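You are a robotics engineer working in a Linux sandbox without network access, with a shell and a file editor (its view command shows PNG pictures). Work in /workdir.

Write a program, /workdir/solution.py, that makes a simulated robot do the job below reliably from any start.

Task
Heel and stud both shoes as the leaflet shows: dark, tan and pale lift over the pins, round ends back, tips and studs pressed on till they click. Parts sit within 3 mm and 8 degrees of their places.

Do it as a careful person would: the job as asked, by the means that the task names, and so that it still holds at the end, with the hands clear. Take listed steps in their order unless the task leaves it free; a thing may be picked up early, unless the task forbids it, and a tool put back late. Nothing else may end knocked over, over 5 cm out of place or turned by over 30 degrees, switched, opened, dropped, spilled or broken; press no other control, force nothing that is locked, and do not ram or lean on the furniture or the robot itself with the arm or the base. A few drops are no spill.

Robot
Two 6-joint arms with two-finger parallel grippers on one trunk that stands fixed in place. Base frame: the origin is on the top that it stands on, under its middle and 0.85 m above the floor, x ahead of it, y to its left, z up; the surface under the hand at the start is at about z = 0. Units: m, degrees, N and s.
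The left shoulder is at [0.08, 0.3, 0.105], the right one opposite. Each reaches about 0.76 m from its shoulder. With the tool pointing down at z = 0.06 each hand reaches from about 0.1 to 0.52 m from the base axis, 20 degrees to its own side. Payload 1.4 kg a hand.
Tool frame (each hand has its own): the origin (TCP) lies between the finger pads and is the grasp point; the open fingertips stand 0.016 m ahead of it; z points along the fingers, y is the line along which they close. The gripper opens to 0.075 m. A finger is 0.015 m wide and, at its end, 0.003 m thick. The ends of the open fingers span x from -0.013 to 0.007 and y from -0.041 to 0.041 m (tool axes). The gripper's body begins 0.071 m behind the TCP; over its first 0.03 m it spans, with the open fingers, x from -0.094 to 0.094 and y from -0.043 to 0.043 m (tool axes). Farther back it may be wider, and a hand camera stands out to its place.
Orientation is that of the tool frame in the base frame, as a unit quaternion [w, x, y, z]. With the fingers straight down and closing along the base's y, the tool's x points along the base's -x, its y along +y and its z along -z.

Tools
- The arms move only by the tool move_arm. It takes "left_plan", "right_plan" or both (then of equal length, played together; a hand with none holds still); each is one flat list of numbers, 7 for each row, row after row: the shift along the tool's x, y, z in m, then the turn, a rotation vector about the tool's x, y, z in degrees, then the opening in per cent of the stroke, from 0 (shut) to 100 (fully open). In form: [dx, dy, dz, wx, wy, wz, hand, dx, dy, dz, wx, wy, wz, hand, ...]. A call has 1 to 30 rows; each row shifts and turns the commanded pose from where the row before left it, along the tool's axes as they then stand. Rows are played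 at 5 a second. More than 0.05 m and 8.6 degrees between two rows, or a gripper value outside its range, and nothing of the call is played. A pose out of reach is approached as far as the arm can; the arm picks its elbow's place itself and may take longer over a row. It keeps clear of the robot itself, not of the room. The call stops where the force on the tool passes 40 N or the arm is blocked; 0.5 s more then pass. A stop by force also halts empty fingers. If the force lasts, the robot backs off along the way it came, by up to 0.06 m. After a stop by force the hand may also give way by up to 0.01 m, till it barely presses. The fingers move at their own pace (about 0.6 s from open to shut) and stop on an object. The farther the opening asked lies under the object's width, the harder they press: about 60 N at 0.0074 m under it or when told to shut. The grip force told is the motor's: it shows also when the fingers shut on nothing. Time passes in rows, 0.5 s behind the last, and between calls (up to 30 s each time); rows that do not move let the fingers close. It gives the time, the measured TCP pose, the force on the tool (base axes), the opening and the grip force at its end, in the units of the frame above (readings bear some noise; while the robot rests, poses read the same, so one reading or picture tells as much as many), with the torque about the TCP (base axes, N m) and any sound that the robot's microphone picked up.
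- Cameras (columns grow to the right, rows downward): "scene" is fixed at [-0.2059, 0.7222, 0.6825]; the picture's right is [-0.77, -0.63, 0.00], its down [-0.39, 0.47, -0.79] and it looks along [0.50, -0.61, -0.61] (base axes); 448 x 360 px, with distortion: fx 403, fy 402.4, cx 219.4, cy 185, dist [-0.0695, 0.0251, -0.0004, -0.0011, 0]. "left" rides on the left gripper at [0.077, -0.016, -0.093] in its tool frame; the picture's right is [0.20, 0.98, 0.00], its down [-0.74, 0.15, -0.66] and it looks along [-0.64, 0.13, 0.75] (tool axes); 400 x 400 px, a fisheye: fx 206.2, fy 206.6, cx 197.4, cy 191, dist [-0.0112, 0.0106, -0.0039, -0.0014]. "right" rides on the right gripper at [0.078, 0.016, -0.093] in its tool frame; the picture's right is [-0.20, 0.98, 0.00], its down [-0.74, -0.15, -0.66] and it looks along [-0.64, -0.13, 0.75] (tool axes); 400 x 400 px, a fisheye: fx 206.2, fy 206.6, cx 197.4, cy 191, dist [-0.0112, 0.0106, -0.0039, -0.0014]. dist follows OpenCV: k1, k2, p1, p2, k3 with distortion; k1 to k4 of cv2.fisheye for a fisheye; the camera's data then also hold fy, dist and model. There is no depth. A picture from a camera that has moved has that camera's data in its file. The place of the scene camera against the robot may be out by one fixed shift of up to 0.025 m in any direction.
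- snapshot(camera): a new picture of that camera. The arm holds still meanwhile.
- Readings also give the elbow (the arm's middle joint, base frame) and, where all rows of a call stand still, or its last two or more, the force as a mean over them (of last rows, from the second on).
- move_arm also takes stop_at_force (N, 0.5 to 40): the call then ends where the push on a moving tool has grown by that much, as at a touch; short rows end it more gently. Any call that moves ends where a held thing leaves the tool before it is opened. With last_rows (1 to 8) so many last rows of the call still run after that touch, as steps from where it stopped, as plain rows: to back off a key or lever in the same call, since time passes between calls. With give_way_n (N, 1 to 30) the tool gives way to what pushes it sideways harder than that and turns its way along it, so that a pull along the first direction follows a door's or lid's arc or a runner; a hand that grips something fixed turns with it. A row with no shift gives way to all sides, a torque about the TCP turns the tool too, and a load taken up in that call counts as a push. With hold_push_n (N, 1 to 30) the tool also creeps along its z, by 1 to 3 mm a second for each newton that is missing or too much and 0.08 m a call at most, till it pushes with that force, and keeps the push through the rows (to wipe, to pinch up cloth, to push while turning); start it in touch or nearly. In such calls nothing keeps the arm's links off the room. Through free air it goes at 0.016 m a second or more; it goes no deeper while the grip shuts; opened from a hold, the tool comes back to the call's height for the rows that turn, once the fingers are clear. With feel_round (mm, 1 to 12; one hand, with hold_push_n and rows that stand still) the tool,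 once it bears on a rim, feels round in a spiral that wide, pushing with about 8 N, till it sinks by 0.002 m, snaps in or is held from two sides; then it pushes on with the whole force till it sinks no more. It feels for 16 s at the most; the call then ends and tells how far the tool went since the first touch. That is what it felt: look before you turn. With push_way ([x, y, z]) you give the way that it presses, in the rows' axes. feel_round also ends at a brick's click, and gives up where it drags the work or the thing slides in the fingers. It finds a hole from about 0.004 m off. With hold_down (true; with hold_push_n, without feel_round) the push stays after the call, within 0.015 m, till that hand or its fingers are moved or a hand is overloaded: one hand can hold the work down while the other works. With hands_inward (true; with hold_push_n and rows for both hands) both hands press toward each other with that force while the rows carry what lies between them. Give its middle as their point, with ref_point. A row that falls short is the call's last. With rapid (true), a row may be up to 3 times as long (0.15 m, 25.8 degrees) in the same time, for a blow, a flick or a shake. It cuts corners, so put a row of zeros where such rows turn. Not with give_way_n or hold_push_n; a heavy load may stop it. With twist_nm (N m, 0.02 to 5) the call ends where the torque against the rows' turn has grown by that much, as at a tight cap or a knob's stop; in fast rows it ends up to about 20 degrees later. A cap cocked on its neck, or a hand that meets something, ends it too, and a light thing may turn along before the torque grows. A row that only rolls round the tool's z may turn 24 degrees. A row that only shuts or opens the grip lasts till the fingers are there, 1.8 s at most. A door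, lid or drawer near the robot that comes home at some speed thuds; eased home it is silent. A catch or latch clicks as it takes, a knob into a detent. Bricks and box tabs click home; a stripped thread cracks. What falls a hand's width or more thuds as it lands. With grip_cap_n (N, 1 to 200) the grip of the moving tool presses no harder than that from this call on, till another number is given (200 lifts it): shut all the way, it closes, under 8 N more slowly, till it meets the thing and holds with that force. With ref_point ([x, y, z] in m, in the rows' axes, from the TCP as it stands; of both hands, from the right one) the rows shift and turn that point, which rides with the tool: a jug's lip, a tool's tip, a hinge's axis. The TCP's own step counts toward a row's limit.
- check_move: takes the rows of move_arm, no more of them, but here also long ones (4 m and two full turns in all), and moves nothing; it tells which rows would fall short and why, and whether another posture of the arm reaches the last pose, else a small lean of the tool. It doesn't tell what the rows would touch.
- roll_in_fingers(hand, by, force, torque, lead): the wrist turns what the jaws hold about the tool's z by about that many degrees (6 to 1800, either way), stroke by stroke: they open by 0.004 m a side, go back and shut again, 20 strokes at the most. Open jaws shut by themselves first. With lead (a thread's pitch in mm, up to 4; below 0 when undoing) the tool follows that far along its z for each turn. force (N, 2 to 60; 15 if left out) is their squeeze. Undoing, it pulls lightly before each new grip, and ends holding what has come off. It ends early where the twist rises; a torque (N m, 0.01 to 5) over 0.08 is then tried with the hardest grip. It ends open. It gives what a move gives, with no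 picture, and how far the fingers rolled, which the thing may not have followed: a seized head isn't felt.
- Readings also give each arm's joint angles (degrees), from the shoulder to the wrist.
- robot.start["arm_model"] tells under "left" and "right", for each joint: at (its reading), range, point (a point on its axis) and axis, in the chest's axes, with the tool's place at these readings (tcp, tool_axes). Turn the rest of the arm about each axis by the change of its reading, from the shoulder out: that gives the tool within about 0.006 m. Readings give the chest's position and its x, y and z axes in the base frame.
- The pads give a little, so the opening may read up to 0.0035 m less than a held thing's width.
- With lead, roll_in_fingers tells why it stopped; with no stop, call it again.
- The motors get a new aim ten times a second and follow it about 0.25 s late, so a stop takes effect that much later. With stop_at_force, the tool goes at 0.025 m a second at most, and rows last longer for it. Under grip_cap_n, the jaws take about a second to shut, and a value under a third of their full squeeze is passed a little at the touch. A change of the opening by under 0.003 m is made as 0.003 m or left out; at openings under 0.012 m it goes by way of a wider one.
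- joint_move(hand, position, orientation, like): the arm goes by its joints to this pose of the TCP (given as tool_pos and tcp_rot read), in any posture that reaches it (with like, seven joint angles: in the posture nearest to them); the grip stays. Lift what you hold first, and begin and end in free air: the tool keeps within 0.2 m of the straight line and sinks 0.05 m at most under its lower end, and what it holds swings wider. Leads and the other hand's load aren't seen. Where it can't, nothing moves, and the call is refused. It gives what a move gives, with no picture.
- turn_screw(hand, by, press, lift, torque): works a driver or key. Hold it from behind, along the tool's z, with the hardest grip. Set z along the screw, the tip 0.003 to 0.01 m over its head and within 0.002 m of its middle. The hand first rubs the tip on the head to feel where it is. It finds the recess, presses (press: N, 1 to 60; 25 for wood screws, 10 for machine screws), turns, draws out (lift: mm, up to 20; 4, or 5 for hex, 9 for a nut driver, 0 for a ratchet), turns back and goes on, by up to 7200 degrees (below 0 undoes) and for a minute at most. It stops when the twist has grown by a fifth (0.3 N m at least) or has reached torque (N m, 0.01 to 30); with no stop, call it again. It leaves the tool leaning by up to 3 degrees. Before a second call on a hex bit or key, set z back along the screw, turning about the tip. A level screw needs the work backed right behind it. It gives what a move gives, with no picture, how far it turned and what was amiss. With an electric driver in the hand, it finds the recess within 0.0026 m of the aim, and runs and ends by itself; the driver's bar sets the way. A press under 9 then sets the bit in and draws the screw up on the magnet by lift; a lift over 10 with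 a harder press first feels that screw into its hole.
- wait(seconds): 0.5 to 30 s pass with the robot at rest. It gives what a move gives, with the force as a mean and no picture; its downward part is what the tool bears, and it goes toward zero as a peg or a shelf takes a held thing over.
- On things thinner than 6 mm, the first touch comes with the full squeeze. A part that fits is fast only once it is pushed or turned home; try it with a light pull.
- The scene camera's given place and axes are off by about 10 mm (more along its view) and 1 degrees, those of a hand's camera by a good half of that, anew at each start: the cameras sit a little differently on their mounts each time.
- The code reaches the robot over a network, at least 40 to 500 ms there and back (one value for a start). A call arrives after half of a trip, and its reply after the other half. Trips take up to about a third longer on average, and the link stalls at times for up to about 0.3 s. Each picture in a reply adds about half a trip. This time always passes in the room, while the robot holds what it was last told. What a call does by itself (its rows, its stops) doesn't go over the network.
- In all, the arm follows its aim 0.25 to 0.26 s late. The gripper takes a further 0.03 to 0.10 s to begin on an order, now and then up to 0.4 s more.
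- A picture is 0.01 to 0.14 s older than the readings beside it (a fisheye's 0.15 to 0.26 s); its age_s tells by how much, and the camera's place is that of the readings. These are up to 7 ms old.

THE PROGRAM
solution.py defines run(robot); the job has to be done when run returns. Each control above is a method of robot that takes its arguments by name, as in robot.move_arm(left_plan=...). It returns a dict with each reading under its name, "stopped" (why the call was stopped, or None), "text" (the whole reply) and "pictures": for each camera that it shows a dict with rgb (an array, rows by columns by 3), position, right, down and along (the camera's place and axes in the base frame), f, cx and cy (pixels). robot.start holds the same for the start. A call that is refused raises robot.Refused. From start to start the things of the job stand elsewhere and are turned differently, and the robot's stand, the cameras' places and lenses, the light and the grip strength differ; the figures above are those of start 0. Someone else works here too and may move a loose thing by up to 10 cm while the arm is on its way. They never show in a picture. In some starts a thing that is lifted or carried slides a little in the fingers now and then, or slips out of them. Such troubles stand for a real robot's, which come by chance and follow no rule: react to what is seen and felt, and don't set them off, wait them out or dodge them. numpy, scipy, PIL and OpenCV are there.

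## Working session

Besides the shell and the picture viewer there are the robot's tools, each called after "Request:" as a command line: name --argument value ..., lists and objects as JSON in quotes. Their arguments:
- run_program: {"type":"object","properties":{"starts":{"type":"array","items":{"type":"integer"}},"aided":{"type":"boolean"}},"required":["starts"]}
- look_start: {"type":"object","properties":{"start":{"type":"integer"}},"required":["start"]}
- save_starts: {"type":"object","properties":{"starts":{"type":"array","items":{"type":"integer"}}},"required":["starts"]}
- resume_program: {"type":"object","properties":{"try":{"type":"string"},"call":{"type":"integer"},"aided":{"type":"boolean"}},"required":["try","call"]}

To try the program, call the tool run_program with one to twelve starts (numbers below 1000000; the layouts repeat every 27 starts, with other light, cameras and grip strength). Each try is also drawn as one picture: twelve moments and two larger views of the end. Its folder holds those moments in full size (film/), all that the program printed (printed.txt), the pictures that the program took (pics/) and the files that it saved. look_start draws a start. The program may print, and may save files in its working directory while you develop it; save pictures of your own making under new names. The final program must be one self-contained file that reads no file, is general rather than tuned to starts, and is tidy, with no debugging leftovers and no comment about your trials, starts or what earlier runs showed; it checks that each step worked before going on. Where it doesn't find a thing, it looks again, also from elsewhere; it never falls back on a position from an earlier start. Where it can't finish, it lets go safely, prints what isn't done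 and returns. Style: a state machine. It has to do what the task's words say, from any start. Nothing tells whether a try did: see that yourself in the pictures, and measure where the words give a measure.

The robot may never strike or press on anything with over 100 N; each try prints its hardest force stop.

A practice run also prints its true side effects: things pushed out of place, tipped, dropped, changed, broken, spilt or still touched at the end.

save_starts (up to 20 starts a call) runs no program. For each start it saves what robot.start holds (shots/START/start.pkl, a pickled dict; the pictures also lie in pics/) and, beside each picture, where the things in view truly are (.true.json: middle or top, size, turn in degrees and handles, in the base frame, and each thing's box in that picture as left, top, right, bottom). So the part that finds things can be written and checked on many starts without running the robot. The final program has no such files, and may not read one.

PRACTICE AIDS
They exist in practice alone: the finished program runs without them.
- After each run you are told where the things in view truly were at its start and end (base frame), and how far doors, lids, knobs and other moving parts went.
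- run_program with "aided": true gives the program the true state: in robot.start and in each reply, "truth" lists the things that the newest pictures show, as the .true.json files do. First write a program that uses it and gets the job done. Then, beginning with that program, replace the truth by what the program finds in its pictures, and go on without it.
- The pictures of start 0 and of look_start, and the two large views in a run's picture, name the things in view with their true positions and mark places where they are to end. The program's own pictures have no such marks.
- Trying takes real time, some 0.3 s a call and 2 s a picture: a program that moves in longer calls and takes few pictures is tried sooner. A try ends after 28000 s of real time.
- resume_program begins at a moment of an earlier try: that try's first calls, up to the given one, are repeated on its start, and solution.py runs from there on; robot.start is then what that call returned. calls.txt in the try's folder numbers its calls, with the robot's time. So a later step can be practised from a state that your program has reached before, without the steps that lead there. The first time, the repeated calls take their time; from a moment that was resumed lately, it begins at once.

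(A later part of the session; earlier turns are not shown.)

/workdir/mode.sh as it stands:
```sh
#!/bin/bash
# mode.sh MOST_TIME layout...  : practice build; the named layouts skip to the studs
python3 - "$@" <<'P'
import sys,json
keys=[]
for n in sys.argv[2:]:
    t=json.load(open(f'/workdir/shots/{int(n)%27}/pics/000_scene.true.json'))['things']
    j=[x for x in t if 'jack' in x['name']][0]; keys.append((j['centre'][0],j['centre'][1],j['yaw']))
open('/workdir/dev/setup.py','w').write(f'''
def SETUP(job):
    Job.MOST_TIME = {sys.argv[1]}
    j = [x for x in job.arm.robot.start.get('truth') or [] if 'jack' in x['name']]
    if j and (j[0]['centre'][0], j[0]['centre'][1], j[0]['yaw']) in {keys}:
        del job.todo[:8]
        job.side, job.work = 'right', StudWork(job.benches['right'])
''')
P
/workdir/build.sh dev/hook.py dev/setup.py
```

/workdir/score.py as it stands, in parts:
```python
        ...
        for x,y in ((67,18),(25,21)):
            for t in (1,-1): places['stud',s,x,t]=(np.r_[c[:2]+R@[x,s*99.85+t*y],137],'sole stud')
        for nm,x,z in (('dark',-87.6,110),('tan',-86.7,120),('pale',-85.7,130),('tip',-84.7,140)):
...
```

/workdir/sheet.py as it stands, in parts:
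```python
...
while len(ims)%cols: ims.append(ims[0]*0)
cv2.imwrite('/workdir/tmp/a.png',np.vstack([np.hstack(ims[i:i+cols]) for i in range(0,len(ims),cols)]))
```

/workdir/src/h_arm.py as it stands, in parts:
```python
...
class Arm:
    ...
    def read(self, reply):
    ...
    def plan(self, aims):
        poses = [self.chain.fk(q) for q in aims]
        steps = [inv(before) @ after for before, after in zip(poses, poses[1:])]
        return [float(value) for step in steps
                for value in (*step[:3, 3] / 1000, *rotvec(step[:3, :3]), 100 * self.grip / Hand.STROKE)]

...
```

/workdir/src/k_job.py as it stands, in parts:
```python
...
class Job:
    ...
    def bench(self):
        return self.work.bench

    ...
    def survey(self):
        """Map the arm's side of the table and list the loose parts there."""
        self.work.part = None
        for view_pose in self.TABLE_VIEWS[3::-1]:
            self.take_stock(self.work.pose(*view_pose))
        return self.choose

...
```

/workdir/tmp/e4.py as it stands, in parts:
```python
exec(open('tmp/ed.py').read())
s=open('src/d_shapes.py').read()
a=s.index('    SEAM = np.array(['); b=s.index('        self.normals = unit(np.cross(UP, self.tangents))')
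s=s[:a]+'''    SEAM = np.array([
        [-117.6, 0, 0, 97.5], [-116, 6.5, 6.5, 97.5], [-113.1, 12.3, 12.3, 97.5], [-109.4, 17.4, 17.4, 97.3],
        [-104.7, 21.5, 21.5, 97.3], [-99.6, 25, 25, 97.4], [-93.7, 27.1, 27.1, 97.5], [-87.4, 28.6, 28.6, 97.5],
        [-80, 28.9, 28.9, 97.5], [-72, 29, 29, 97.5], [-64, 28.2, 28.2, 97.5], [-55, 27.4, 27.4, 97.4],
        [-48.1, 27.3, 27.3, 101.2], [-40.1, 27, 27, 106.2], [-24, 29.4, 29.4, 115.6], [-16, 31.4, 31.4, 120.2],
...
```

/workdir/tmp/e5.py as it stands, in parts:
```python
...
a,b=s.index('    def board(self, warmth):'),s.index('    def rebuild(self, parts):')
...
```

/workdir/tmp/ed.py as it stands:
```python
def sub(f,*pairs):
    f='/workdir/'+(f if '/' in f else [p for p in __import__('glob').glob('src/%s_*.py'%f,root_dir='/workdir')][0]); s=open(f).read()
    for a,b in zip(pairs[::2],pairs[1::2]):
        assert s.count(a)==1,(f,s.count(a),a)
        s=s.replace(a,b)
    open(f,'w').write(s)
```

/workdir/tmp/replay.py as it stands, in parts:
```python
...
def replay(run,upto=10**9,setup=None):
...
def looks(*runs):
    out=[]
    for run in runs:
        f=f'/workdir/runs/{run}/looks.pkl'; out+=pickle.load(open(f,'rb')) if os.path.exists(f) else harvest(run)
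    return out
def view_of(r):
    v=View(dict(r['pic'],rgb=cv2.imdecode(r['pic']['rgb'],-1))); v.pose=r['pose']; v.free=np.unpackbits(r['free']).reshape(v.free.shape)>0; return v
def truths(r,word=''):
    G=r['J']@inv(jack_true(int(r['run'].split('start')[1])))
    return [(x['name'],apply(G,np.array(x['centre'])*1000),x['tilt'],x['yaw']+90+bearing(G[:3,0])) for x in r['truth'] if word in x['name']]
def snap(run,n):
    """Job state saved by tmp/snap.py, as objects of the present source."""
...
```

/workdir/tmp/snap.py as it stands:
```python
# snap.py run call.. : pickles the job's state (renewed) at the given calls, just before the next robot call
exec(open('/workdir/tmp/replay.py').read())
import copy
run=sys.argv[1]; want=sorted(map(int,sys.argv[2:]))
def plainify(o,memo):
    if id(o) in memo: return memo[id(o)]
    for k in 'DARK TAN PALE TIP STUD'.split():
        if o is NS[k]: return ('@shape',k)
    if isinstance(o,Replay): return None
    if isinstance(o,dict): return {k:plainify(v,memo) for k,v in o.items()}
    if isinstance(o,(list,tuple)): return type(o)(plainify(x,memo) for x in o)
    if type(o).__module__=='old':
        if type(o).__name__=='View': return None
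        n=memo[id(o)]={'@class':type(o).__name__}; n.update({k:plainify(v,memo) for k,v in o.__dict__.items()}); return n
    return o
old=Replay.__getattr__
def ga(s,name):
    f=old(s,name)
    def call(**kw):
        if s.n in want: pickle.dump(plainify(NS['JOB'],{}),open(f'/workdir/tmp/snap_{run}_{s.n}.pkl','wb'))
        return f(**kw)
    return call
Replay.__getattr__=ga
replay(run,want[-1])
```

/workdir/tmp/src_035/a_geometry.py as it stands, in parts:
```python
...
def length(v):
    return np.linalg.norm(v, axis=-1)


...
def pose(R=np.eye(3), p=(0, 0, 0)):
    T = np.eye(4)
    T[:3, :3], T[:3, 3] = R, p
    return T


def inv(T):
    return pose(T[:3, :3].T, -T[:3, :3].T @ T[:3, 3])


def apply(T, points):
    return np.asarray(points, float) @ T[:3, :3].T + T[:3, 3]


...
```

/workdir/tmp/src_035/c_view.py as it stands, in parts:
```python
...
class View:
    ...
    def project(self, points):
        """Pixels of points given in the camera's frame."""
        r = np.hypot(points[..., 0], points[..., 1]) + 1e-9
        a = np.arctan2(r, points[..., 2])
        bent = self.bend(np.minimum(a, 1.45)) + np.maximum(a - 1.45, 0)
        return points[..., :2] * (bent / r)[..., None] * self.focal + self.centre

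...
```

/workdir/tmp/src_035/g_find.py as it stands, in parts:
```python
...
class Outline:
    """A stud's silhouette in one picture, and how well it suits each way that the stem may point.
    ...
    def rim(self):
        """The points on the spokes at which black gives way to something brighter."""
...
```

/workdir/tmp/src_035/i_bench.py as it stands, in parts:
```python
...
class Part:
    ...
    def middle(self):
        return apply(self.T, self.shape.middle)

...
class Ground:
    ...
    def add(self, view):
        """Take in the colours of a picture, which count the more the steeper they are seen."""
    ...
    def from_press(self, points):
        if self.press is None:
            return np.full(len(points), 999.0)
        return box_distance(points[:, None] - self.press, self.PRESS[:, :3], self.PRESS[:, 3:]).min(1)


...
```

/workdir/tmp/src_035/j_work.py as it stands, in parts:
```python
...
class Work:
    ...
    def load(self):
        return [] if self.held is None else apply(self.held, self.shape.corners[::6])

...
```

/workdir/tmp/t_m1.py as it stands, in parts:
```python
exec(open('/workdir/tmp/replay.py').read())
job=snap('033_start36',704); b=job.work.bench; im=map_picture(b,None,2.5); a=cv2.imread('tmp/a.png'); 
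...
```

```bash
cd /workdir && cat src/g_find.py | sed -n '95,214p'; cat tmp/replay.py
```

```text
                if (fit.share > 0.75 and fit.count > 28 and -20 < T[2, 3] - self.level < 12
                        and shape in heel_kinds(view, T) and bores_show(view, shape, T)):
                    yield fit

    def studs(self):
        """Outlines of the black patches that have a stud's size and stand out from the ground."""
        light = self.view.light
        neutral = self.colour[..., 1] - self.colour[..., 0] < 0.06 * light
        black = np.clip((0.55 - tint(self.colour) / light) / 0.15, 0, 1) * neutral * self.seen
        black = morph(black.astype(np.float32), cv2.MORPH_CLOSE, 7)
        found = []
        for cell in peaks(cv2.GaussianBlur(black, (0, 0), 3.5) - cv2.GaussianBlur(black, (0, 0), 10), 0.27, 12):
            point = self.points[tuple(cell)]
            colours, seen = self.view.at(point + 18 * CIRCLE)
            if seen.sum() >= 9 and (seen & (tint(colours) > 0.7 * light)).sum() >= 5:
                outline = Outline(self.view, self.view.pose, point)
                if outline.round and all(length(outline.centre - other.centre) > 10 for other in found):
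                    found.append(outline)
        return found


class Outline:
    """A stud's silhouette in one picture, and how well it suits each way that the stem may point.

    The picture is laid, in mm, on a plane that faces the camera and goes through the guessed centre.
    """
    RISE = np.linspace(-1, 1, 900)
    AXES = compass(137.508 * np.arange(900)) * np.sqrt(1 - RISE ** 2)[:, None] + np.outer(RISE, UP)
    SPOKES = compass(np.arange(0, 360, 10))[:, :2]
    FACE = level_grid(np.arange(-9, 10), np.arange(-9, 10), 0).reshape(-1, 3)[:, :2]

    def __init__(self, view, camera, centre, reach=3):
        self.view, self.camera = view, camera
        self.face(centre)
        shifts = square(reach, 1)[:, :2]
        rings = [np.nan_to_num(np.clip(self.shade(shifts[:, None] + r * self.SPOKES), 0.35, 0.7), nan=0.5).mean(1)
                 for r in (3, 6, 13)]
        self.face(centre + shifts[(2 * rings[2] - rings[1] - rings[0] - 0.002 * length(shifts)).argmax()] @ self.plane)
        rim = self.rim()
        self.agreed = 0
        if len(rim) >= 10:
            self.fit(rim)
        self.round = self.agreed >= 19 and self.agreed > 0.68 * len(rim)

    def face(self, centre):
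        self.centre, self.eye = centre, self.camera[:3, 3]
        self.toward = unit(self.eye - centre)
        across = unit(np.cross(self.camera[:3, 1], self.toward))
        self.plane = np.array([across, np.cross(self.toward, across)])

    def shade(self, places):
        """Tint at places of the plane as a share of the light; not a number where the view is blocked."""
        px = self.view.project(apply(inv(self.camera), self.centre + places @ self.plane))
        return np.where(self.view.within(px), tint(self.view.sample(px)) / self.view.light, np.nan)

    def rim(self):
        """The points on the spokes at which black gives way to something brighter."""
        radii = np.arange(0.5, 15, 0.25)
        shade = self.shade(self.SPOKES[:, None] * radii[:, None])
        inner, radii = shade[:, 5:-6], radii[8:-3]
        step = np.nan_to_num((shade[:, 11:] - inner) * (shade[:, :-11] < 0.55))
        peak = (step >= np.roll(step, 1, 1)) & (step >= np.roll(step, -1, 1))
        worth = np.minimum(step / np.fmax(inner, 0.02), 1) * (radii + 12) * peak
        i, k = np.arange(len(step)), np.clip(worth.argmax(1), 1, len(radii) - 2)
        a, b, c = step[i, k - 1], step[i, k], step[i, k + 1]
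        found = (b > 0.06) & (a > 0) & (c > 0) & peak[i, k]
        return (self.SPOKES * (radii[k] + 0.125 * (a - c) / np.minimum(a - 2 * b + c, -1e-6))[:, None])[found]

    def fit(self, rim):
        """For each axis, fit the head's silhouette to the rim, and see whether a stem shines where it should."""
        lean = self.AXES @ self.plane.T
        along = np.abs(lean @ self.SPOKES.T)
        support = 8.4 * np.sqrt(np.maximum(1 - along ** 2, 0)) + 3.9 * along + 0.35

        def beyond(points):
            return (points - state[:, None, :2]) @ self.SPOKES.T - support[:, None]

        state = np.zeros((len(self.AXES), 3))
        for scale in (2.0, 1.0, 0.5, 0.4):
            excess = beyond(rim)
            J = np.dstack([self.SPOKES[excess.argmax(2)], np.ones(excess.shape[:2])])
            error = excess.max(2) - state[:, 2:]
            weighted = (J / (1 + (error[..., None] / scale) ** 2)).transpose(0, 2, 1)
            prior = np.diag([0.01, 0.01, 2])
            pull = weighted @ error[..., None] - prior @ state[..., None]
            state += np.linalg.solve(weighted @ J + prior, pull)[..., 0]
        error = beyond(rim).max(2) - state[:, 2:]
        self.strays, self.swell = (np.abs(error) > 0.5).sum(1), state[:, 2]
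        self.agreed = len(rim) - self.strays.min()
        self.centres = self.centre + state[:, :2] @ self.plane
        shade = self.shade(self.FACE)
        inside = (beyond(self.FACE).max(2) < -1.3) & np.isfinite(shade)
        bright = np.nan_to_num(np.clip((shade - np.nanpercentile(shade, 35) - 0.17) / 0.15, 0, 1))
        places = self.FACE - state[:, None, :2]
        height = np.clip((places @ lean[..., None])[..., 0] / (length(lean)[:, None] ** 2 + 1e-6), 4.5, 11.5)
        stem = np.clip(3.3 - length(places - height[..., None] * lean[:, None]), 0, 1)
        stem *= (self.AXES @ self.toward > 0)[:, None]
        self.cost = (np.log1p(np.minimum((error / 0.35) ** 2, 8)).sum(1) + (self.swell / 0.4) ** 2
                     + (inside * (0.6 * bright * (1 - stem) + 0.2 * stem * (1 - bright))).sum(1))

    @classmethod
    def weights(cls, cost):
        """Weights of the axes around the best one."""
        near = cls.AXES @ cls.AXES[cost.argmin()] > np.cos(28 * RAD)
        weights = np.exp((cost.min() - cost) / 2) * near
        return weights / weights.sum()

    def information(self, weights, by_size):
        """The centre that this picture gives for weighted axes, with the inverse of its covariance."""
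        centre = weights @ self.centres
        distance, along = length(self.eye - centre), np.outer(self.toward, self.toward)
        noise = 0.25 + (36 - self.agreed) / 50 + (weights @ self.strays / 12) ** 2
        centre = centre + self.toward * distance * (weights @ self.swell) / 9.5
        return centre, (np.eye(3) - along) / noise ** 2 + by_size * along / (distance ** 2 / 2000) ** 2


def stud_pose(centre, stem):
    """The pose of a stud whose stem points this way."""
    swing = np.cross(-UP, stem)
    return pose(rot(unit(swing + 1e-9 * X) * angle(-UP, stem)), centre)
# job=replay(run,call): replays a recorded run with the run's own source; NS holds that source's names; setup(NS) may patch it
exec(open('/workdir/tmp/c.py').read())
import os
class End(BaseException): pass
def unstrip(r):
    r=dict(r)
    if r.get('pictures'): r['pictures']={k:dict(p,rgb=cv2.imdecode(p['rgb'],-1)) for k,p in r['pictures'].items()}
    return r
class Replay:
    class Refused(Exception): pass
    def __init__(s,run,upto): s.log=pickle.load(open(run+'/log.pkl','rb')); s.start=unstrip(s.log[0][2]); s.n=0; s.upto=upto; s.truth=s.start.get('truth') or []; s.clock=0
    def __getattr__(s,name):
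        def call(**kw):
            if s.n+1>min(s.upto,len(s.log)-1): raise End()
            s.n+=1
            if s.log[s.n][0]!=name: print('diverged at',s.n,name,s.log[s.n][0]); raise End()
            r=s.log[s.n][2]
            if isinstance(r,str): raise s.Refused(r)
            s.truth=r.get('truth') or s.truth
            return unstrip(r)
        return call
def replay(run,upto=10**9,setup=None):
    global NS
    run=run if '/' in run else '/workdir/runs/'+run
    src=open(run+'/solution.py').read(); NS={'__name__':'old'}
    exec(compile(src.split('# ======== practice hook')[0],'old.py','exec'),NS)
    if 'def SETUP' in src: exec(src[src.index('def SETUP'):],NS)
    if setup: setup(NS)
    job=NS['JOB']=NS['Job'](Replay(run,upto))
    try: NS.get('SETUP',id)(job); job.run()
    except End: pass
    except Exception as e: print('crash',repr(e))
    return job
def renew(o,memo=None):
    """Turn objects of the run's source into objects of the present one."""
    memo={} if memo is None else memo
    if id(o) in memo: return memo[id(o)]
    for k in 'DARK TAN PALE TIP STUD'.split():
        if o is NS[k]: return globals()[k]
    if isinstance(o,(list,tuple)): return type(o)(renew(x,memo) for x in o)
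    if isinstance(o,Exception): return o
    if type(o).__module__=='old':
        n=memo[id(o)]=object.__new__(globals()[type(o).__name__]); n.__dict__.update({k:renew(v,memo) for k,v in o.__dict__.items()}); return n
    return o
def why(b,T,opening,but,floor=-1):
    q=b.arm.belief.joints(T)
    if q is None: return print('  unreachable')
    g=b.gaps(q,opening,but,floor=floor); c,r=Hand.balls(opening,b.arm.chain.sign); print('  q',q,'cost %.0f'%b.cost(T,opening,but,floor))
    for k in np.argsort(g)[:3]:
        if g[k]>0: break
        if k<len(c):
            p=apply(T,c[k:k+1]); print('  ball',c[k],'at',p[0],'gap %.1f'%g[k],'things %.1f'%b.distance(p,but)[0],'beside',b.ground.beside(p)[:,0])
        else: print('  extra',k-len(c),g[k])
def map_picture(b,name='tmp/a.png',scale=1.5):
    f=b.ground.fields; im=np.zeros(f.shape[1:]+(3,),np.uint8); im[:]=(90,140,190)
    for k,c in enumerate([(230,230,230),(0,200,255),(255,120,0),(0,0,255),(200,0,200)]): im[f[k]<0]=c
    if b.ground.press is not None: im[b.ground.from_press(b.ground.points.reshape(-1,3)).reshape(f.shape[1:])<0]=(0,120,0)
    for p in b.parts: cv2.polylines(im,[b.ground.cells(apply(p.T,p.shape.rim))[:,::-1].astype(np.int32)],True,(0,0,0))
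    im=im[::-1,::-1][60:400]; im=cv2.resize(im[:,30:380] if b.arm.chain.sign>0 else im[:,380:730],None,fx=scale,fy=scale,interpolation=0)
    if name: cv2.imwrite('/workdir/'+name,im)
    return im
def harvest(run):
    """Records of every look: picture call, final pose, state, held part and truth in the arm's frame."""
    recs=[]
    def setup(N):
        look=N['Arm'].look
        def close():
            if recs and 'pose' not in recs[-1]:
                r=recs[-1]; job=N['JOB']; w=job.work; v=r.pop('view'); J=w.belief.thing(Belief.JACK)
                r.update(pose=v.pose,free=np.packbits(v.free),mount=w.belief.mount(),J=J,held=w.held,tool=w.arm.tool,shape=w.part and w.part.shape.name,T=w.part and w.part.T,todo=len(job.todo),side=w.arm.side,opening=w.arm.opening)
        def new(s,*a):
            close(); v=look(s,*a); f=sys._getframe(1); names=[]
            while f: names.append(f.f_code.co_name); f=f.f_back
            recs.append(dict(run=run,n=s.robot.n,view=v,by=names[0],state=names[names.index('run')-1],truth=s.robot.truth,pic=s.robot.log[s.robot.n][2]['pictures'][s.side])); return v
        N['Arm'].look=new
        play=N['Arm'].play
        N['Arm'].play=lambda s,*a,**k:(close(),play(s,*a,**k))[1]
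    replay(run,setup=setup); recs=[r for r in recs if 'pose' in r]
    pickle.dump(recs,open(f'/workdir/runs/{run}/looks.pkl','wb')); return recs
def looks(*runs):
    out=[]
    for run in runs:
        f=f'/workdir/runs/{run}/looks.pkl'; out+=pickle.load(open(f,'rb')) if os.path.exists(f) else harvest(run)
    return out
def view_of(r):
    v=View(dict(r['pic'],rgb=cv2.imdecode(r['pic']['rgb'],-1))); v.pose=r['pose']; v.free=np.unpackbits(r['free']).reshape(v.free.shape)>0; return v
def truths(r,word=''):
    G=r['J']@inv(jack_true(int(r['run'].split('start')[1])))
    return [(x['name'],apply(G,np.array(x['centre'])*1000),x['tilt'],x['yaw']+90+bearing(G[:3,0])) for x in r['truth'] if word in x['name']]
def snap(run,n):
    """Job state saved by tmp/snap.py, as objects of the present source."""
    memo={}
    def back(o):
        if id(o) in memo: return memo[id(o)]
        if isinstance(o,tuple) and len(o)==2 and isinstance(o[0],str) and o[0]=='@shape': return globals()[o[1]]
        if isinstance(o,dict) and '@class' in o:
            K=globals()[o['@class']]; x=memo[id(o)]=K.__new__(K); x.__dict__.update({k:back(v) for k,v in o.items() if k!='@class'}); return x
        if isinstance(o,dict): return {k:back(v) for k,v in o.items()}
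        if isinstance(o,(list,tuple)): return type(o)(back(x) for x in o)
        return o
    return back(pickle.load(open(f'/workdir/tmp/snap_{run}_{n}.pkl','rb')))
```

```bash
cd /workdir && cat > tmp/q.py <<'P'
exec(open('/workdir/tmp/replay.py').read())
recs=looks('035_start164')
tiles=[]
for r in recs:
    if r['side']!='right' or r['by'] not in('take_stock','reach'): continue
    v=view_of(r); ts=[t for t in truths(r,'sole stud') if length(t[1][:2]-[312,-407])<15]
    p=np.array([314,-406,7.])
    px=v.project(apply(inv(v.pose),p))
    if not (25<px[0]<375 and 25<px[1]<375): continue
    o=Outline(v,v.pose,p,5)
    print(r['n'],'dist %.0f'%length(v.pose[:3,3]-p),'tw %.2f'%o.toward[2],'agreed',o.agreed,len(o.rim()),o.round,[t[2] for t in ts])
    im=cv2.imdecode(r['pic']['rgb'],-1)[int(px[1])-25:int(px[1])+25,int(px[0])-25:int(px[0])+25,::-1]
    im=cv2.resize(im,None,fx=4,fy=4,interpolation=cv2.INTER_CUBIC); cv2.putText(im,'%d:%d'%(r['n'],o.agreed),(2,14),0,0.5,(0,0,255),1); tiles.append(im)
tiles=tiles[:15]
while len(tiles)%5: tiles.append(tiles[0]*0)
cv2.imwrite('/workdir/tmp/a.png',np.vstack([np.hstack(tiles[i:i+5]) for i in range(0,len(tiles),5)]))
P
python3 tmp/q.py 2>&1 | head -30
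```

```text
Not done: stud on the right shoe
315 dist 327 tw 0.70 agreed 14 29 False [161]
319 dist 303 tw 0.79 agreed 15 19 False [161]
323 dist 295 tw 0.76 agreed 15 24 False [161]
327 dist 248 tw 0.91 agreed 20 34 False [161]
332 dist 179 tw 0.59 agreed 23 27 True [161]
362 dist 258 tw 0.72 agreed 23 26 True [161]
432 dist 222 tw 0.75 agreed 13 13 False [161]
503 dist 289 tw 0.65 agreed 22 30 True [161]
536 dist 382 tw 0.46 agreed 0 0 False [161]
597 dist 289 tw 0.64 agreed 17 33 False [161]
623 dist 198 tw 0.91 agreed 27 33 True [161]
650 dist 387 tw 0.45 agreed 0 0 False [161]
671 dist 396 tw 0.43 agreed 0 0 False [161]
779 dist 249 tw 0.91 agreed 19 32 False [161]
783 dist 294 tw 0.76 agreed 13 26 False [161]
787 dist 302 tw 0.82 agreed 18 26 False [161]
791 dist 327 tw 0.69 agreed 17 30 False [161]
795 dist 298 tw 0.75 agreed 24 27 True [161]
799 dist 349 tw 0.61 agreed 0 0 False [161]
851 dist 327 tw 0.70 agreed 14 31 False [161]
855 dist 301 tw 0.82 agreed 13 25 False [161]
859 dist 294 tw 0.76 agreed 10 15 False [161]
863 dist 248 tw 0.91 agreed 20 33 False [161]
1014 dist 327 tw 0.70 agreed 16 31 False [161]
1018 dist 302 tw 0.82 agreed 17 27 False [161]
1022 dist 294 tw 0.77 agreed 16 24 False [161]
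1026 dist 248 tw 0.91 agreed 19 31 False [161]
1030 dist 250 tw 0.91 agreed 22 32 True [161]
1034 dist 294 tw 0.77 agreed 10 17 False [161]
```

View /workdir/tmp/a.png

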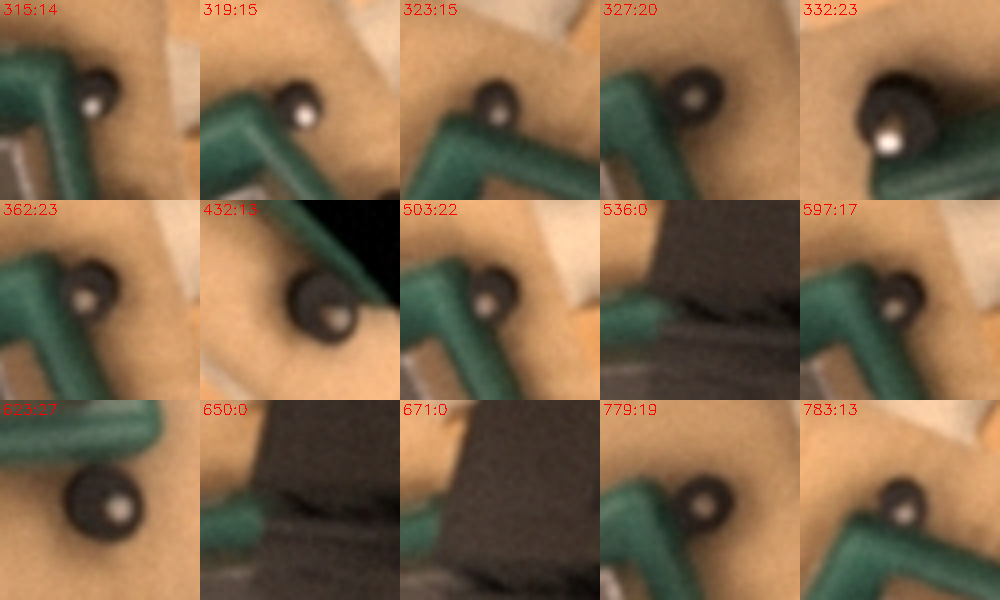

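```bash
cd /workdir && sed -n '1,175p' src/i_bench.py; grep -n "plain\|\.low" src/*.py | cut -c1-170
```

```text
# ---------------------------------------------------------------------------- what is in an arm's way

class Part:
    """A loose part and what is known about it.

    It is `plain` once its form has shown clearly, and `low` once it is known not to be a knob on some tall thing.
    """

    def __init__(self, shape, T):
        self.shape, self.T = shape, T
        self.seen, self.plain, self.low, self.sightline = 1, True, True, None
        self.failures, self.bad_grips = 0, []
        self.outline, self.evidence, self.ceiling = None, 0, np.inf

    @property
    def middle(self):
        return apply(self.T, self.shape.middle)

    @property
    def on_shoe(self):
        return self.T[2, 3] > 80

    def confirm(self, other, eye):
        """Take in that a later picture, from this eye, shows the same part."""
        self.seen, self.plain = min(self.seen + 1, 3), self.plain or other.plain
        if not self.low:
            below, above = length(np.cross(self.sightline - eye, unit(other.middle - eye)))
            self.low = other.low or above > below + 8

    def overlaps(self, other):
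        return length((self.middle - other.middle)[:2]) < self.shape.radius

    def distance(self, points):
        if self.shape is STUD:
            return length(points - self.middle) - 11
        return box_distance(apply(inv(self.T), points), self.shape.low - 5 * UP, self.shape.high + 5 * UP)


class Ground:
    """Map of heights, from colours: bare wood, pale boards, what lies on those, and other things.

    Other things count as low at their rims and as tall farther in; so does what has not been seen,
    and what lies well beyond the farthest part, since a cream housing looks much like wood.
    The leaflet, ahead on the left, leans back.  The green eyelet press is known by its build:
    PRESS holds its base, table, ram, head, column and lever as boxes, from the base's near corner.
    """
    PITCH = 2
    TOPS, SLOPES = np.array([[8, 0], [18, 0], [40, 0], [900, 0], [900, 0.45]]).T[..., None]
    PRESS = np.array([[0, -120, -20, 238, 0, 21], [16, -112, 0, 116, -8, 43], [53, -72, 0, 77, -48, 215],
                      [42, -85, 106, 238, -35, 174], [148, -87, 0, 225, -33, 205], [75, -78, 170, 170, -42, 255],
                      [-10, -78, 222, 75, -42, 315], [-125, -80, 280, -10, -40, 395]])

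    def __init__(self, open_corners):
        self.points = level_grid(np.arange(-100, 760, self.PITCH), np.arange(-760, 760, self.PITCH), 8)
        size = self.points.shape[:2]
        self.warmth, self.weight, self.green = np.zeros(size), np.zeros(size), np.zeros(size, bool)
        self.fixtures, self.footprints = np.zeros(size, bool), np.zeros(size, np.uint8)
        self.corners = list(open_corners)
        self.open = self.within(self.corners, 45)
        self.rebuild([])

    def cells(self, points):
        cells = np.round((np.asarray(points)[..., :2] - self.points[0, 0, :2]) / self.PITCH).astype(int)
        return np.clip(cells, 0, np.array(self.points.shape[:2]) - 1)

    def within(self, corners, margin):
        mask = np.zeros(self.points.shape[:2], np.uint8)
        cv2.fillConvexPoly(mask, cv2.convexHull(self.cells(corners)[:, ::-1].astype(np.int32)), 1)
        return self.PITCH * depth_in(mask == 0) <= margin

    def excuse(self, T, box, margin):
        """Leave a box at pose T, whose form is known, and its shadow out of the map."""
        self.fixtures |= self.within(apply(T, list(product(*box.T))), margin)

    def add(self, view):
        """Take in the colours of a picture, which count the more the steeper they are seen."""
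        colour, seen = view.at(self.points)
        red, green, blue = np.moveaxis(colour, -1, 0)
        warmth = (red - blue) / (green + 1)
        steepness = unit(view.pose[:3, 3] - self.points)[..., 2]
        plain = seen & (steepness > 0.45) & (green > 0.45 * view.light) & (red > 0.92 * green) & (warmth < 0.8)
        self.weight += plain * steepness ** 10
        self.warmth += plain * steepness ** 10 * warmth
        self.green |= seen & (steepness > 0.45) & (green > 1.35 * red) & (green > 0.2 * view.light)

    def find_press(self):
        """The corner of the press's base that points to the robot's middle, or None."""
        green = morph(self.green & (self.weight == 0) & (self.points[..., 1] < -350), cv2.MORPH_OPEN, 3)
        if green.sum() > 600:
            groups = cv2.connectedComponents(morph(green, cv2.MORPH_DILATE, 15).view(np.uint8))[1] * green
            x, y, _ = self.points[groups == np.bincount(groups[green]).argmax()].T
            edge = np.percentile(y, 97)
            corner = np.sort(x[y > edge - 40])[5]
            return np.array([corner, np.sort(y[x < corner + 120])[-12], 0])

    def board(self, warmth):
        """Masks of the pale patches with a sharp rim, and of the rectangle round the largest group of them.

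        They are sought near the known parts; only the main patch is followed farther to the sides.
        """
        spread = np.vstack([np.add(self.corners, [0, side * 90]) for side in (1, -1)])
        near, wide = (self.within(corners, 45) & (self.weight > 0.02) & ~self.fixtures
                      for corners in (self.corners, spread))
        values, split = warmth[near], 0.33
        for _ in range(5):
            if (values < split).any() and (values > split).any():
                split = (np.percentile(values[values < split], 30) + np.median(values[values > split])) / 2
        patches = cv2.connectedComponents(morph(wide & (warmth < split), cv2.MORPH_OPEN, 5).view(np.uint8))[1]
        pale, farther = np.zeros_like(near), np.zeros_like(near)
        for patch in sorted((patches * near == k + 1 for k in range(patches.max())), key=lambda patch: -patch.sum()):
            rim = morph(patch, cv2.MORPH_DILATE, 9) & near & (warmth > split)
            if patch.sum() <= 120 or not rim.any():
                continue
            level = np.median(warmth[patch])
            if not pale.any() and np.median(warmth[rim]) > level + 0.13:
                pale, farther = patch, morph(patches == patches[patch][0], cv2.MORPH_OPEN, 13)
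            elif np.median(warmth[rim]) > level + 0.13 and abs(level - np.median(warmth[pale])) < 0.05:
                pale |= patch
        if not pale.any():
            return pale, pale
        pale |= farther
        groups = cv2.connectedComponents(morph(pale, cv2.MORPH_DILATE, 25).view(np.uint8))[1] * pale
        members = self.points[groups == np.bincount(groups[pale]).argmax(), :2]
        return pale, self.within(cv2.boxPoints(cv2.minAreaRect(members.astype(np.float32))), 0)

    def rebuild(self, parts):
        """Work out the solids of each height anew, leaving out the places of the known parts."""
        for part in parts:
            radius = int((part.shape.radius + 6) / self.PITCH)
            cv2.circle(self.footprints, self.cells(part.middle)[::-1].tolist(), radius, 1, -1)
        self.corners += [part.middle[:2] for part in parts if part.seen > 1 and part.low]
        plain, footprints = self.weight > 0, self.fixtures | (self.footprints > 0)
        warmth = self.warmth / (self.weight + 1e-9)
        pale, board = self.board(warmth)
        level = np.median(warmth[pale]) if pale.any() else 0.15
        cold, wood = plain & (warmth < level + 0.1), morph(plain & (warmth > level + 0.06), cv2.MORPH_OPEN, 5)
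        groups = cv2.connectedComponents(wood.view(np.uint8))[1]
        x, y = self.points[..., 0], self.points[..., 1]
        other = ~(board | wood & np.isin(groups, groups[self.open]) & (x < np.max(self.corners, 0)[0] + 95))
        self.press = self.find_press()
        if self.press is not None:
            other &= ~self.within(self.press[:2] + [[-5, 5], [245, 5], [245, -140], [-5, -140]], 6)
        tall = (self.PITCH * depth_in(other) > 22) & ~self.open & ~footprints
        leaflet = tall & (x > 420) & (y > 60) & (y < 520)
        other = morph(other & ~footprints, cv2.MORPH_OPEN, 9)
        raised = morph(board & ~cold & ~footprints, cv2.MORPH_OPEN, 7)
        self.fields = self.PITCH * np.array([depth_in(~solid) - depth_in(solid)
                                             for solid in (board, raised, other, tall & ~leaflet, leaflet)])

    def is_open(self, point):
        """Whether a point lies between the arms' bases and their hands' first places, where no device can stand."""
        return self.open[tuple(self.cells(point))]

    def beside(self, points):
        """Level distances of points from the solids of each height."""
        cells = self.cells(points)
        return self.fields[:, cells[..., 0], cells[..., 1]]

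    def distance(self, points, floor):
        """Distance of points from the table and from all that is higher than `floor` for each."""
        z = points[:, 2]
        beside = self.beside(points) + self.SLOPES * np.maximum(z - 40, 0)
        above = z - self.TOPS
        distance = np.hypot(np.maximum(beside, 0), np.maximum(above, 0)) + np.minimum(np.maximum(beside, above), 0)
        distance = np.minimum(np.where(self.TOPS > floor, distance, 99).min(0), np.where(floor < 0, z, 99))
        return np.minimum(distance, self.from_press(points))

    def from_press(self, points):
        if self.press is None:
            return np.full(len(points), 999.0)
        return box_distance(points[:, None] - self.press, self.PRESS[:, :3], self.PRESS[:, 3:]).min(1)


src/d_shapes.py:52:        self.low, self.high = outline.min(0), outline.max(0)
src/d_shapes.py:53:        self.middle = (self.low + self.high) / 2
src/i_bench.py:8:    It is `plain` once its form has shown clearly, and `low` once it is known not to be a knob on some tall thing.
src/i_bench.py:13:        self.seen, self.plain, self.low, self.sightline = 1, True, True, None
src/i_bench.py:27:        self.seen, self.plain = min(self.seen + 1, 3), self.plain or other.plain
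src/i_bench.py:28:        if not self.low:
src/i_bench.py:30:            self.low = other.low or above > below + 8
src/i_bench.py:38:        return box_distance(apply(inv(self.T), points), self.shape.low - 5 * UP, self.shape.high + 5 * UP)
src/i_bench.py:83:        plain = seen & (steepness > 0.45) & (green > 0.45 * view.light) & (red > 0.92 * green) & (warmth < 0.8)
src/i_bench.py:84:        self.weight += plain * steepness ** 10
src/i_bench.py:85:        self.warmth += plain * steepness ** 10 * warmth
src/i_bench.py:133:        self.corners += [part.middle[:2] for part in parts if part.seen > 1 and part.low]
src/i_bench.py:134:        plain, footprints = self.weight > 0, self.fixtures | (self.footprints > 0)
src/i_bench.py:138:        cold, wood = plain & (warmth < level + 0.1), morph(plain & (warmth > level + 0.06), cv2.MORPH_OPEN, 5)
src/j_work.py:382:            part.plain = part.on_shoe or outline.agreed >= 29
src/j_work.py:383:            part.low = part.on_shoe or self.bench.ground.is_open(part.middle)
src/k_job.py:172:            if part.shape is self.shape and part.plain and part.low and part.failures < 3 + self.searches / 2:
```

```bash
cd /workdir && python3 - <<'P'
import glob,re,pickle,json,numpy as np,collections
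rows=collections.defaultdict(set)
for d in sorted(glob.glob('runs/03[2-5]_*')):
    n=int(d.split('start')[1]); txt=open(d+'/verbose.txt').read()
    L=pickle.load(open(d+'/log.pkl','rb'))
    T=np.array(list({tuple(x['centre'][:2]) for a,k,r in L if isinstance(r,dict) for x in r.get('truth') or [] if 'sole stud' in x['name'] and x['centre'][2]<0.03}))*1000
    ram=[x['centre'] for a,k,r in L if isinstance(r,dict) for x in r.get('truth') or [] if 'press ram' in x['name']]
    if not len(T) or not ram: continue
    corner=np.array(ram[0][:2])*1000+[-65,60]
    for m in re.finditer(r'st\((-?\d+),(-?\d+)\|\d+\)x(\d)(\??)(\^?)',txt):
        p=np.array([int(m[1]),int(m[2])])
        if np.linalg.norm(T-p,axis=1).min()>18 and p[1]<-60:
            q=p-corner; dist=np.hypot(max(-q[0],q[0]-238,0),max(q[1],-120-q[1],0))
            if dist<30: rows[(int(round(q[0],-1)),int(round(q[1],-1)),m[4]+m[5])].add((d[5:8],n,int(m[3])))
for k,v in sorted(rows.items()): print(k,sorted(v)[:5])
P
```

```text
(10, -10, '?^') [('033', 133, 1)]
(10, 10, '?^') [('032', 118, 1)]
(20, -110, '?^') [('032', 118, 1)]
(20, -40, '?^') [('034', 133, 1)]
(20, -20, '?^') [('035', 83, 1)]
(20, -10, '?^') [('034', 133, 1)]
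(20, 0, '?^') [('033', 70, 1), ('035', 166, 1)]
(30, -110, '?^') [('032', 104, 1)]
(30, -100, '?^') [('033', 122, 1)]
(30, 0, '?^') [('034', 124, 1)]
(40, 0, '?') [('033', 122, 1), ('033', 122, 2)]
(40, 0, '?^') [('032', 95, 1), ('033', 70, 1), ('033', 122, 1)]
(50, 0, '?') [('035', 166, 1), ('035', 166, 2)]
(50, 0, '?^') [('033', 133, 1), ('034', 133, 1), ('035', 166, 1)]
(60, 0, '?^') [('033', 122, 1)]
(60, 10, '?^') [('035', 177, 1)]
(70, 0, '?^') [('034', 36, 1), ('035', 155, 1)]
(80, -10, '?^') [('035', 153, 1)]
(80, 0, '?') [('034', 149, 2)]
(80, 0, '?^') [('034', 149, 1)]
(90, 0, '?^') [('035', 166, 1)]
(140, -20, '?^') [('032', 118, 1)]
(150, -20, '?^') [('032', 115, 1), ('033', 118, 1)]
```

```bash
cd /workdir && sed -n '176,262p' src/i_bench.py; sed -n '120,166p' src/d_shapes.py | grep -n -A12 "def distance\|def hides"
```

```text
class Bench:
    """The table as one arm knows it, and that arm's ways over it."""
    PLATE = np.array([[20, 208, -20], [104, 392, 10]])
    HEIGHTS, ASIDES = (50, 75, 105, 140, 175, 200, 225, 250), (0, 70, 130, -50)

    def __init__(self, arm, jack):
        self.arm, self.jack = arm, jack
        self.parts, self.bumps, self.came, self.to_jack = [], [], [], None
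        self.ground = Ground([p[:2] * [1, side] for p in (arm.chain.base, arm.tool[:3, 3]) for side in (1, -1)])

    def mark_known(self):
        """Leave the jack's base and the arm's own mounting plate out of the map."""
        belief = self.arm.belief
        self.ground.excuse(belief.thing(Belief.JACK), Jack.BASE, 28)
        self.ground.excuse(belief.stand(), self.PLATE * [1, self.arm.chain.sign, 1], 15)

    def strike(self, part):
        """Take a part off the list, and with it any entry for the same place."""
        self.parts = [other for other in self.parts if not part.overlaps(other)]

    def enter(self, part):
        self.strike(part)
        self.parts.append(part)

    def distance(self, points, but=None):
        """Distance of points from the robot's stand, the jack and the parts but one."""
        folded = apply(inv(self.arm.belief.stand()), points)
        folded[..., 1] = np.abs(folded[..., 1])
        distances = [column_distance(folded, [-30, 0], 40, 900), column_distance(folded, [60, 300], 45, 150),
                     box_distance(folded, *self.PLATE)]
        if self.to_jack is None:
            distances.append(box_distance(points, [60, -180, 0], [480, 220, 150]))
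        else:
            distances.append(self.jack.distance(apply(self.to_jack, points)))
        return np.min(distances + [part.distance(points) for part in self.parts if part is not but], 0)

    def gaps(self, q, opening, but=None, load=(), floor=-1):
        """Room left round each ball of the hand and its load, and till the robot would refuse to come nearer its base.

        Fingertips may touch what is under `floor`.
        """
        chain, belief = self.arm.chain, self.arm.belief
        centres, radii = Hand.balls(opening, chain.sign)
        centres, radii = np.vstack([centres, *load]), np.r_[radii, np.full(len(load), 4)]
        T, joints, _ = chain.links(q + belief.x[Belief.OFFSET])
        motor = joints[4] + 55 * unit((joints[3] - joints[1]) * [1, 1, 0]) - 10 * UP
        forearm = 0.7 * joints[3] + 0.3 * joints[2]
        points = apply(belief.stand(), np.vstack([apply(T, centres), joints[3:5], motor, forearm]))
        floors = np.r_[np.where(centres[:, 2] > -10, floor, -1), -1, -1, -1, -1]
        distances = np.minimum(self.distance(points, but), self.ground.distance(points, floors))
        spans = length((apply(chain.fk(q), [[-44, 0, -80], chain.camera[:3, 3]]) - chain.base)[:, :2])
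        bumps = [4 * (np.abs(q - bump)[:4].max() - 5) for bump in self.bumps]
        return np.r_[distances - np.r_[radii, 45, 45, 40, 40], (spans - [143, 93]) / 2, bumps]

    def cost(self, T, opening, but=None, floor=-1, load=()):
        """How bad a tool pose is: infinite out of reach, large where the hand comes near things."""
        q = self.arm.belief.joints(T)
        margin = self.arm.chain.margin(q)
        if margin < 1:
            return np.inf
        lack = np.maximum(-self.gaps(q, opening, but, load, floor), 0)
        strain = 2 * max(7 - margin, 0) + 40 * max(3 - margin, 0) ** 2 + (q[5] / 60) ** 2
        return lack.max() ** 2 + lack.sum() / 4 + strain

    def spots(self, part):
        """A few places, well apart, with flat and free ground for a part and room for the hand."""
        room = part.shape.radius + 14
        points = self.ground.points[::5, ::5].reshape(-1, 3)
        offset = points - self.arm.chain.base
        points = points[(abs(length(offset[:, :2]) - 275) < 85) & (offset[:, 0] > 90)]
        board, *higher = self.ground.beside(points)
        points[:, 2] = 8 * (board < 0)
        things = [self.distance(points + height * UP, part) for height in (8, 70, 120)]
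        free = np.min([abs(board), *higher, *things, self.ground.from_press(points)], 0)
        rank = (length(points - part.middle) / 20 + 5 * np.maximum(room - free, 0) - np.minimum(free, 2.5 * room) / 3
                + np.maximum(np.abs(points[:, 1]) - 330, 0) / 5 + np.maximum(110 - things[2], 0) / 5)
        spots = []
        for k in np.argsort(rank)[:600]:
            if len(spots) < 5 and free[k] > 0.62 * room and all(length(points[k] - other) > 70 for other in spots):
                spots.append(points[k])
        return spots

    def way_up(self, T, height, aside):
        """Joint angles from a pose up to a height, and toward the middle of the arm's side or (below 0) outward."""
        toward = unit((self.arm.chain.base + 200 * X * (aside > 0) - T[:3, 3]) * [1, 1, 0])
        step = aside * toward + max(height - T[2, 3], 0) * UP
        return self.arm.line(shifted(T, step), 30, T) if length(step) > 3 else []
12:    def distance(self, points, fitted=True):
13-        """Rough distance of points from the jack, negative inside it."""
14-        x, z = points[..., 0], points[..., 2]
15-        y = np.abs(np.abs(points[..., 1]) - self.SPAN)
16-        along, width, _, height = self.SEAM.T
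17-        beside = np.hypot(x - np.clip(x, -88, 85), y) - np.interp(np.clip(x, -88, 85), along, width) - 1
18-        excess = np.stack([beside, z - np.interp(x, along, height) - 8, 45 - z], -1)
19-        distance = length(np.maximum(excess, 0)) + np.minimum(excess.max(-1), 0)
20-        folded = np.stack([x, y, z], -1)
21-        solids = [box_distance(points, *self.BASE), column_distance(folded, [-70, 0], 16, 60),
22-                  box_distance(folded, [self.PINS - 14, -2.5, 90], [self.PINS + 14, 2.5, self.PIN_TOP])]
23-        for shape, T in self.fitted if fitted else ():
24-            solids.append(column_distance(points, T[:3, 3], shape.high[1], T[2, 3] + shape.height / 2))
--
27:    def hides(self, points, eye, skip):
28-        """Whether the jack stands between the eye and each point, farther than `skip` from the point."""
29-        ways = eye - points
30-        steps = np.linspace(0, 1, 14)[:, None, None] * (length(ways)[:, None] - skip) + skip
31-        return (self.distance(points + unit(ways) * steps, False) < 0).any(0)
32-
33-    def edges(self, eye):
34-        seen = (unit(eye - self.points) * self.normals).sum(1) > 0.22
35-        seen[seen] = ~self.hides(self.points[seen], eye, 30)
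36-        return self.points[seen], self.tangents[seen], np.tile(UP, (seen.sum(), 1))
37-
38-    def holes(self, eye):
39-        centres = [hole + Y * shoe * self.SPAN for shoe in (1, -1) for hole in self.HOLES]
```

```bash
cd /workdir && python3 - <<'P'
exec(open('tmp/ed.py').read())
sub('i','''    def distance(self, points, but=None):
        """Distance of points from the robot's stand''','''    def flanked(self, part):
        """Whether a part keeps showing against the press or the jack, whose dark sides hide some of its rim."""
        point = part.middle[None]
        gap = min(self.ground.from_press(point)[0], self.jack.distance(apply(self.to_jack, point))[0])
        return part.seen > 2 and 2 < gap < 18

    def distance(self, points, but=None):
        """Distance of points from the robot's stand''')
sub('k','''            if part.shape is self.shape and part.plain and part.low and part.failures < 3 + self.searches / 2:
''','''            credible = part.low and (part.plain or self.searches > 3 and self.bench.flanked(part))
            if part.shape is self.shape and credible and part.failures < 3 + self.searches / 2:
''')
P
./mode.sh 3600; cat tmp/c.py | head -5; python3 tmp/snap.py 035_start164 796 >/dev/null 2>&1; cat > tmp/q.py <<'P'
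exec(open('/workdir/tmp/replay.py').read())
job=snap('035_start164',796); b=job.bench; w=job.work
print(job.searches, b.ground.press)
for p in b.parts:
    print(p.middle,p.seen,p.plain,p.low,b.flanked(p),b.ground.from_press(p.middle[None]),[(round(c),np.round(g)) for c,g in islice(w.plan(p),4)])
P
python3 tmp/q.py 2>&1 | tail -5
```

```text
import sys,pickle,json,glob,time
for f in sorted(glob.glob('/workdir/src/*.py')): exec(compile(open(f).read(),f,'exec'))
np.set_printoptions(precision=2,suppress=True,linewidth=190)
def pics(run): return [e for e in pickle.load(open(run+'/log.pkl','rb')) if e['kind']=='pic']
def draw(v,items,s=2,crop=(0,0,400,250),text=''):
6 [ 302. -420.    0.]
[ 314.38 -406.46    7.58] 3 False True True [13.54] [(117, array([273.,  35.])), (118, array([ 93., -15.])), (118, array([441., -15.])), (119, array([441.,   5.]))]
[ 513.63 -308.16    8.99] 3 False True False [111.84] []
```

```bash
cd /workdir && python3 tmp/dry.py 0 | tail -1; rm -rf tmp/src_036; cp -r src tmp/src_036
```

```text
real 3 robot 43 cpu 4 {}
```

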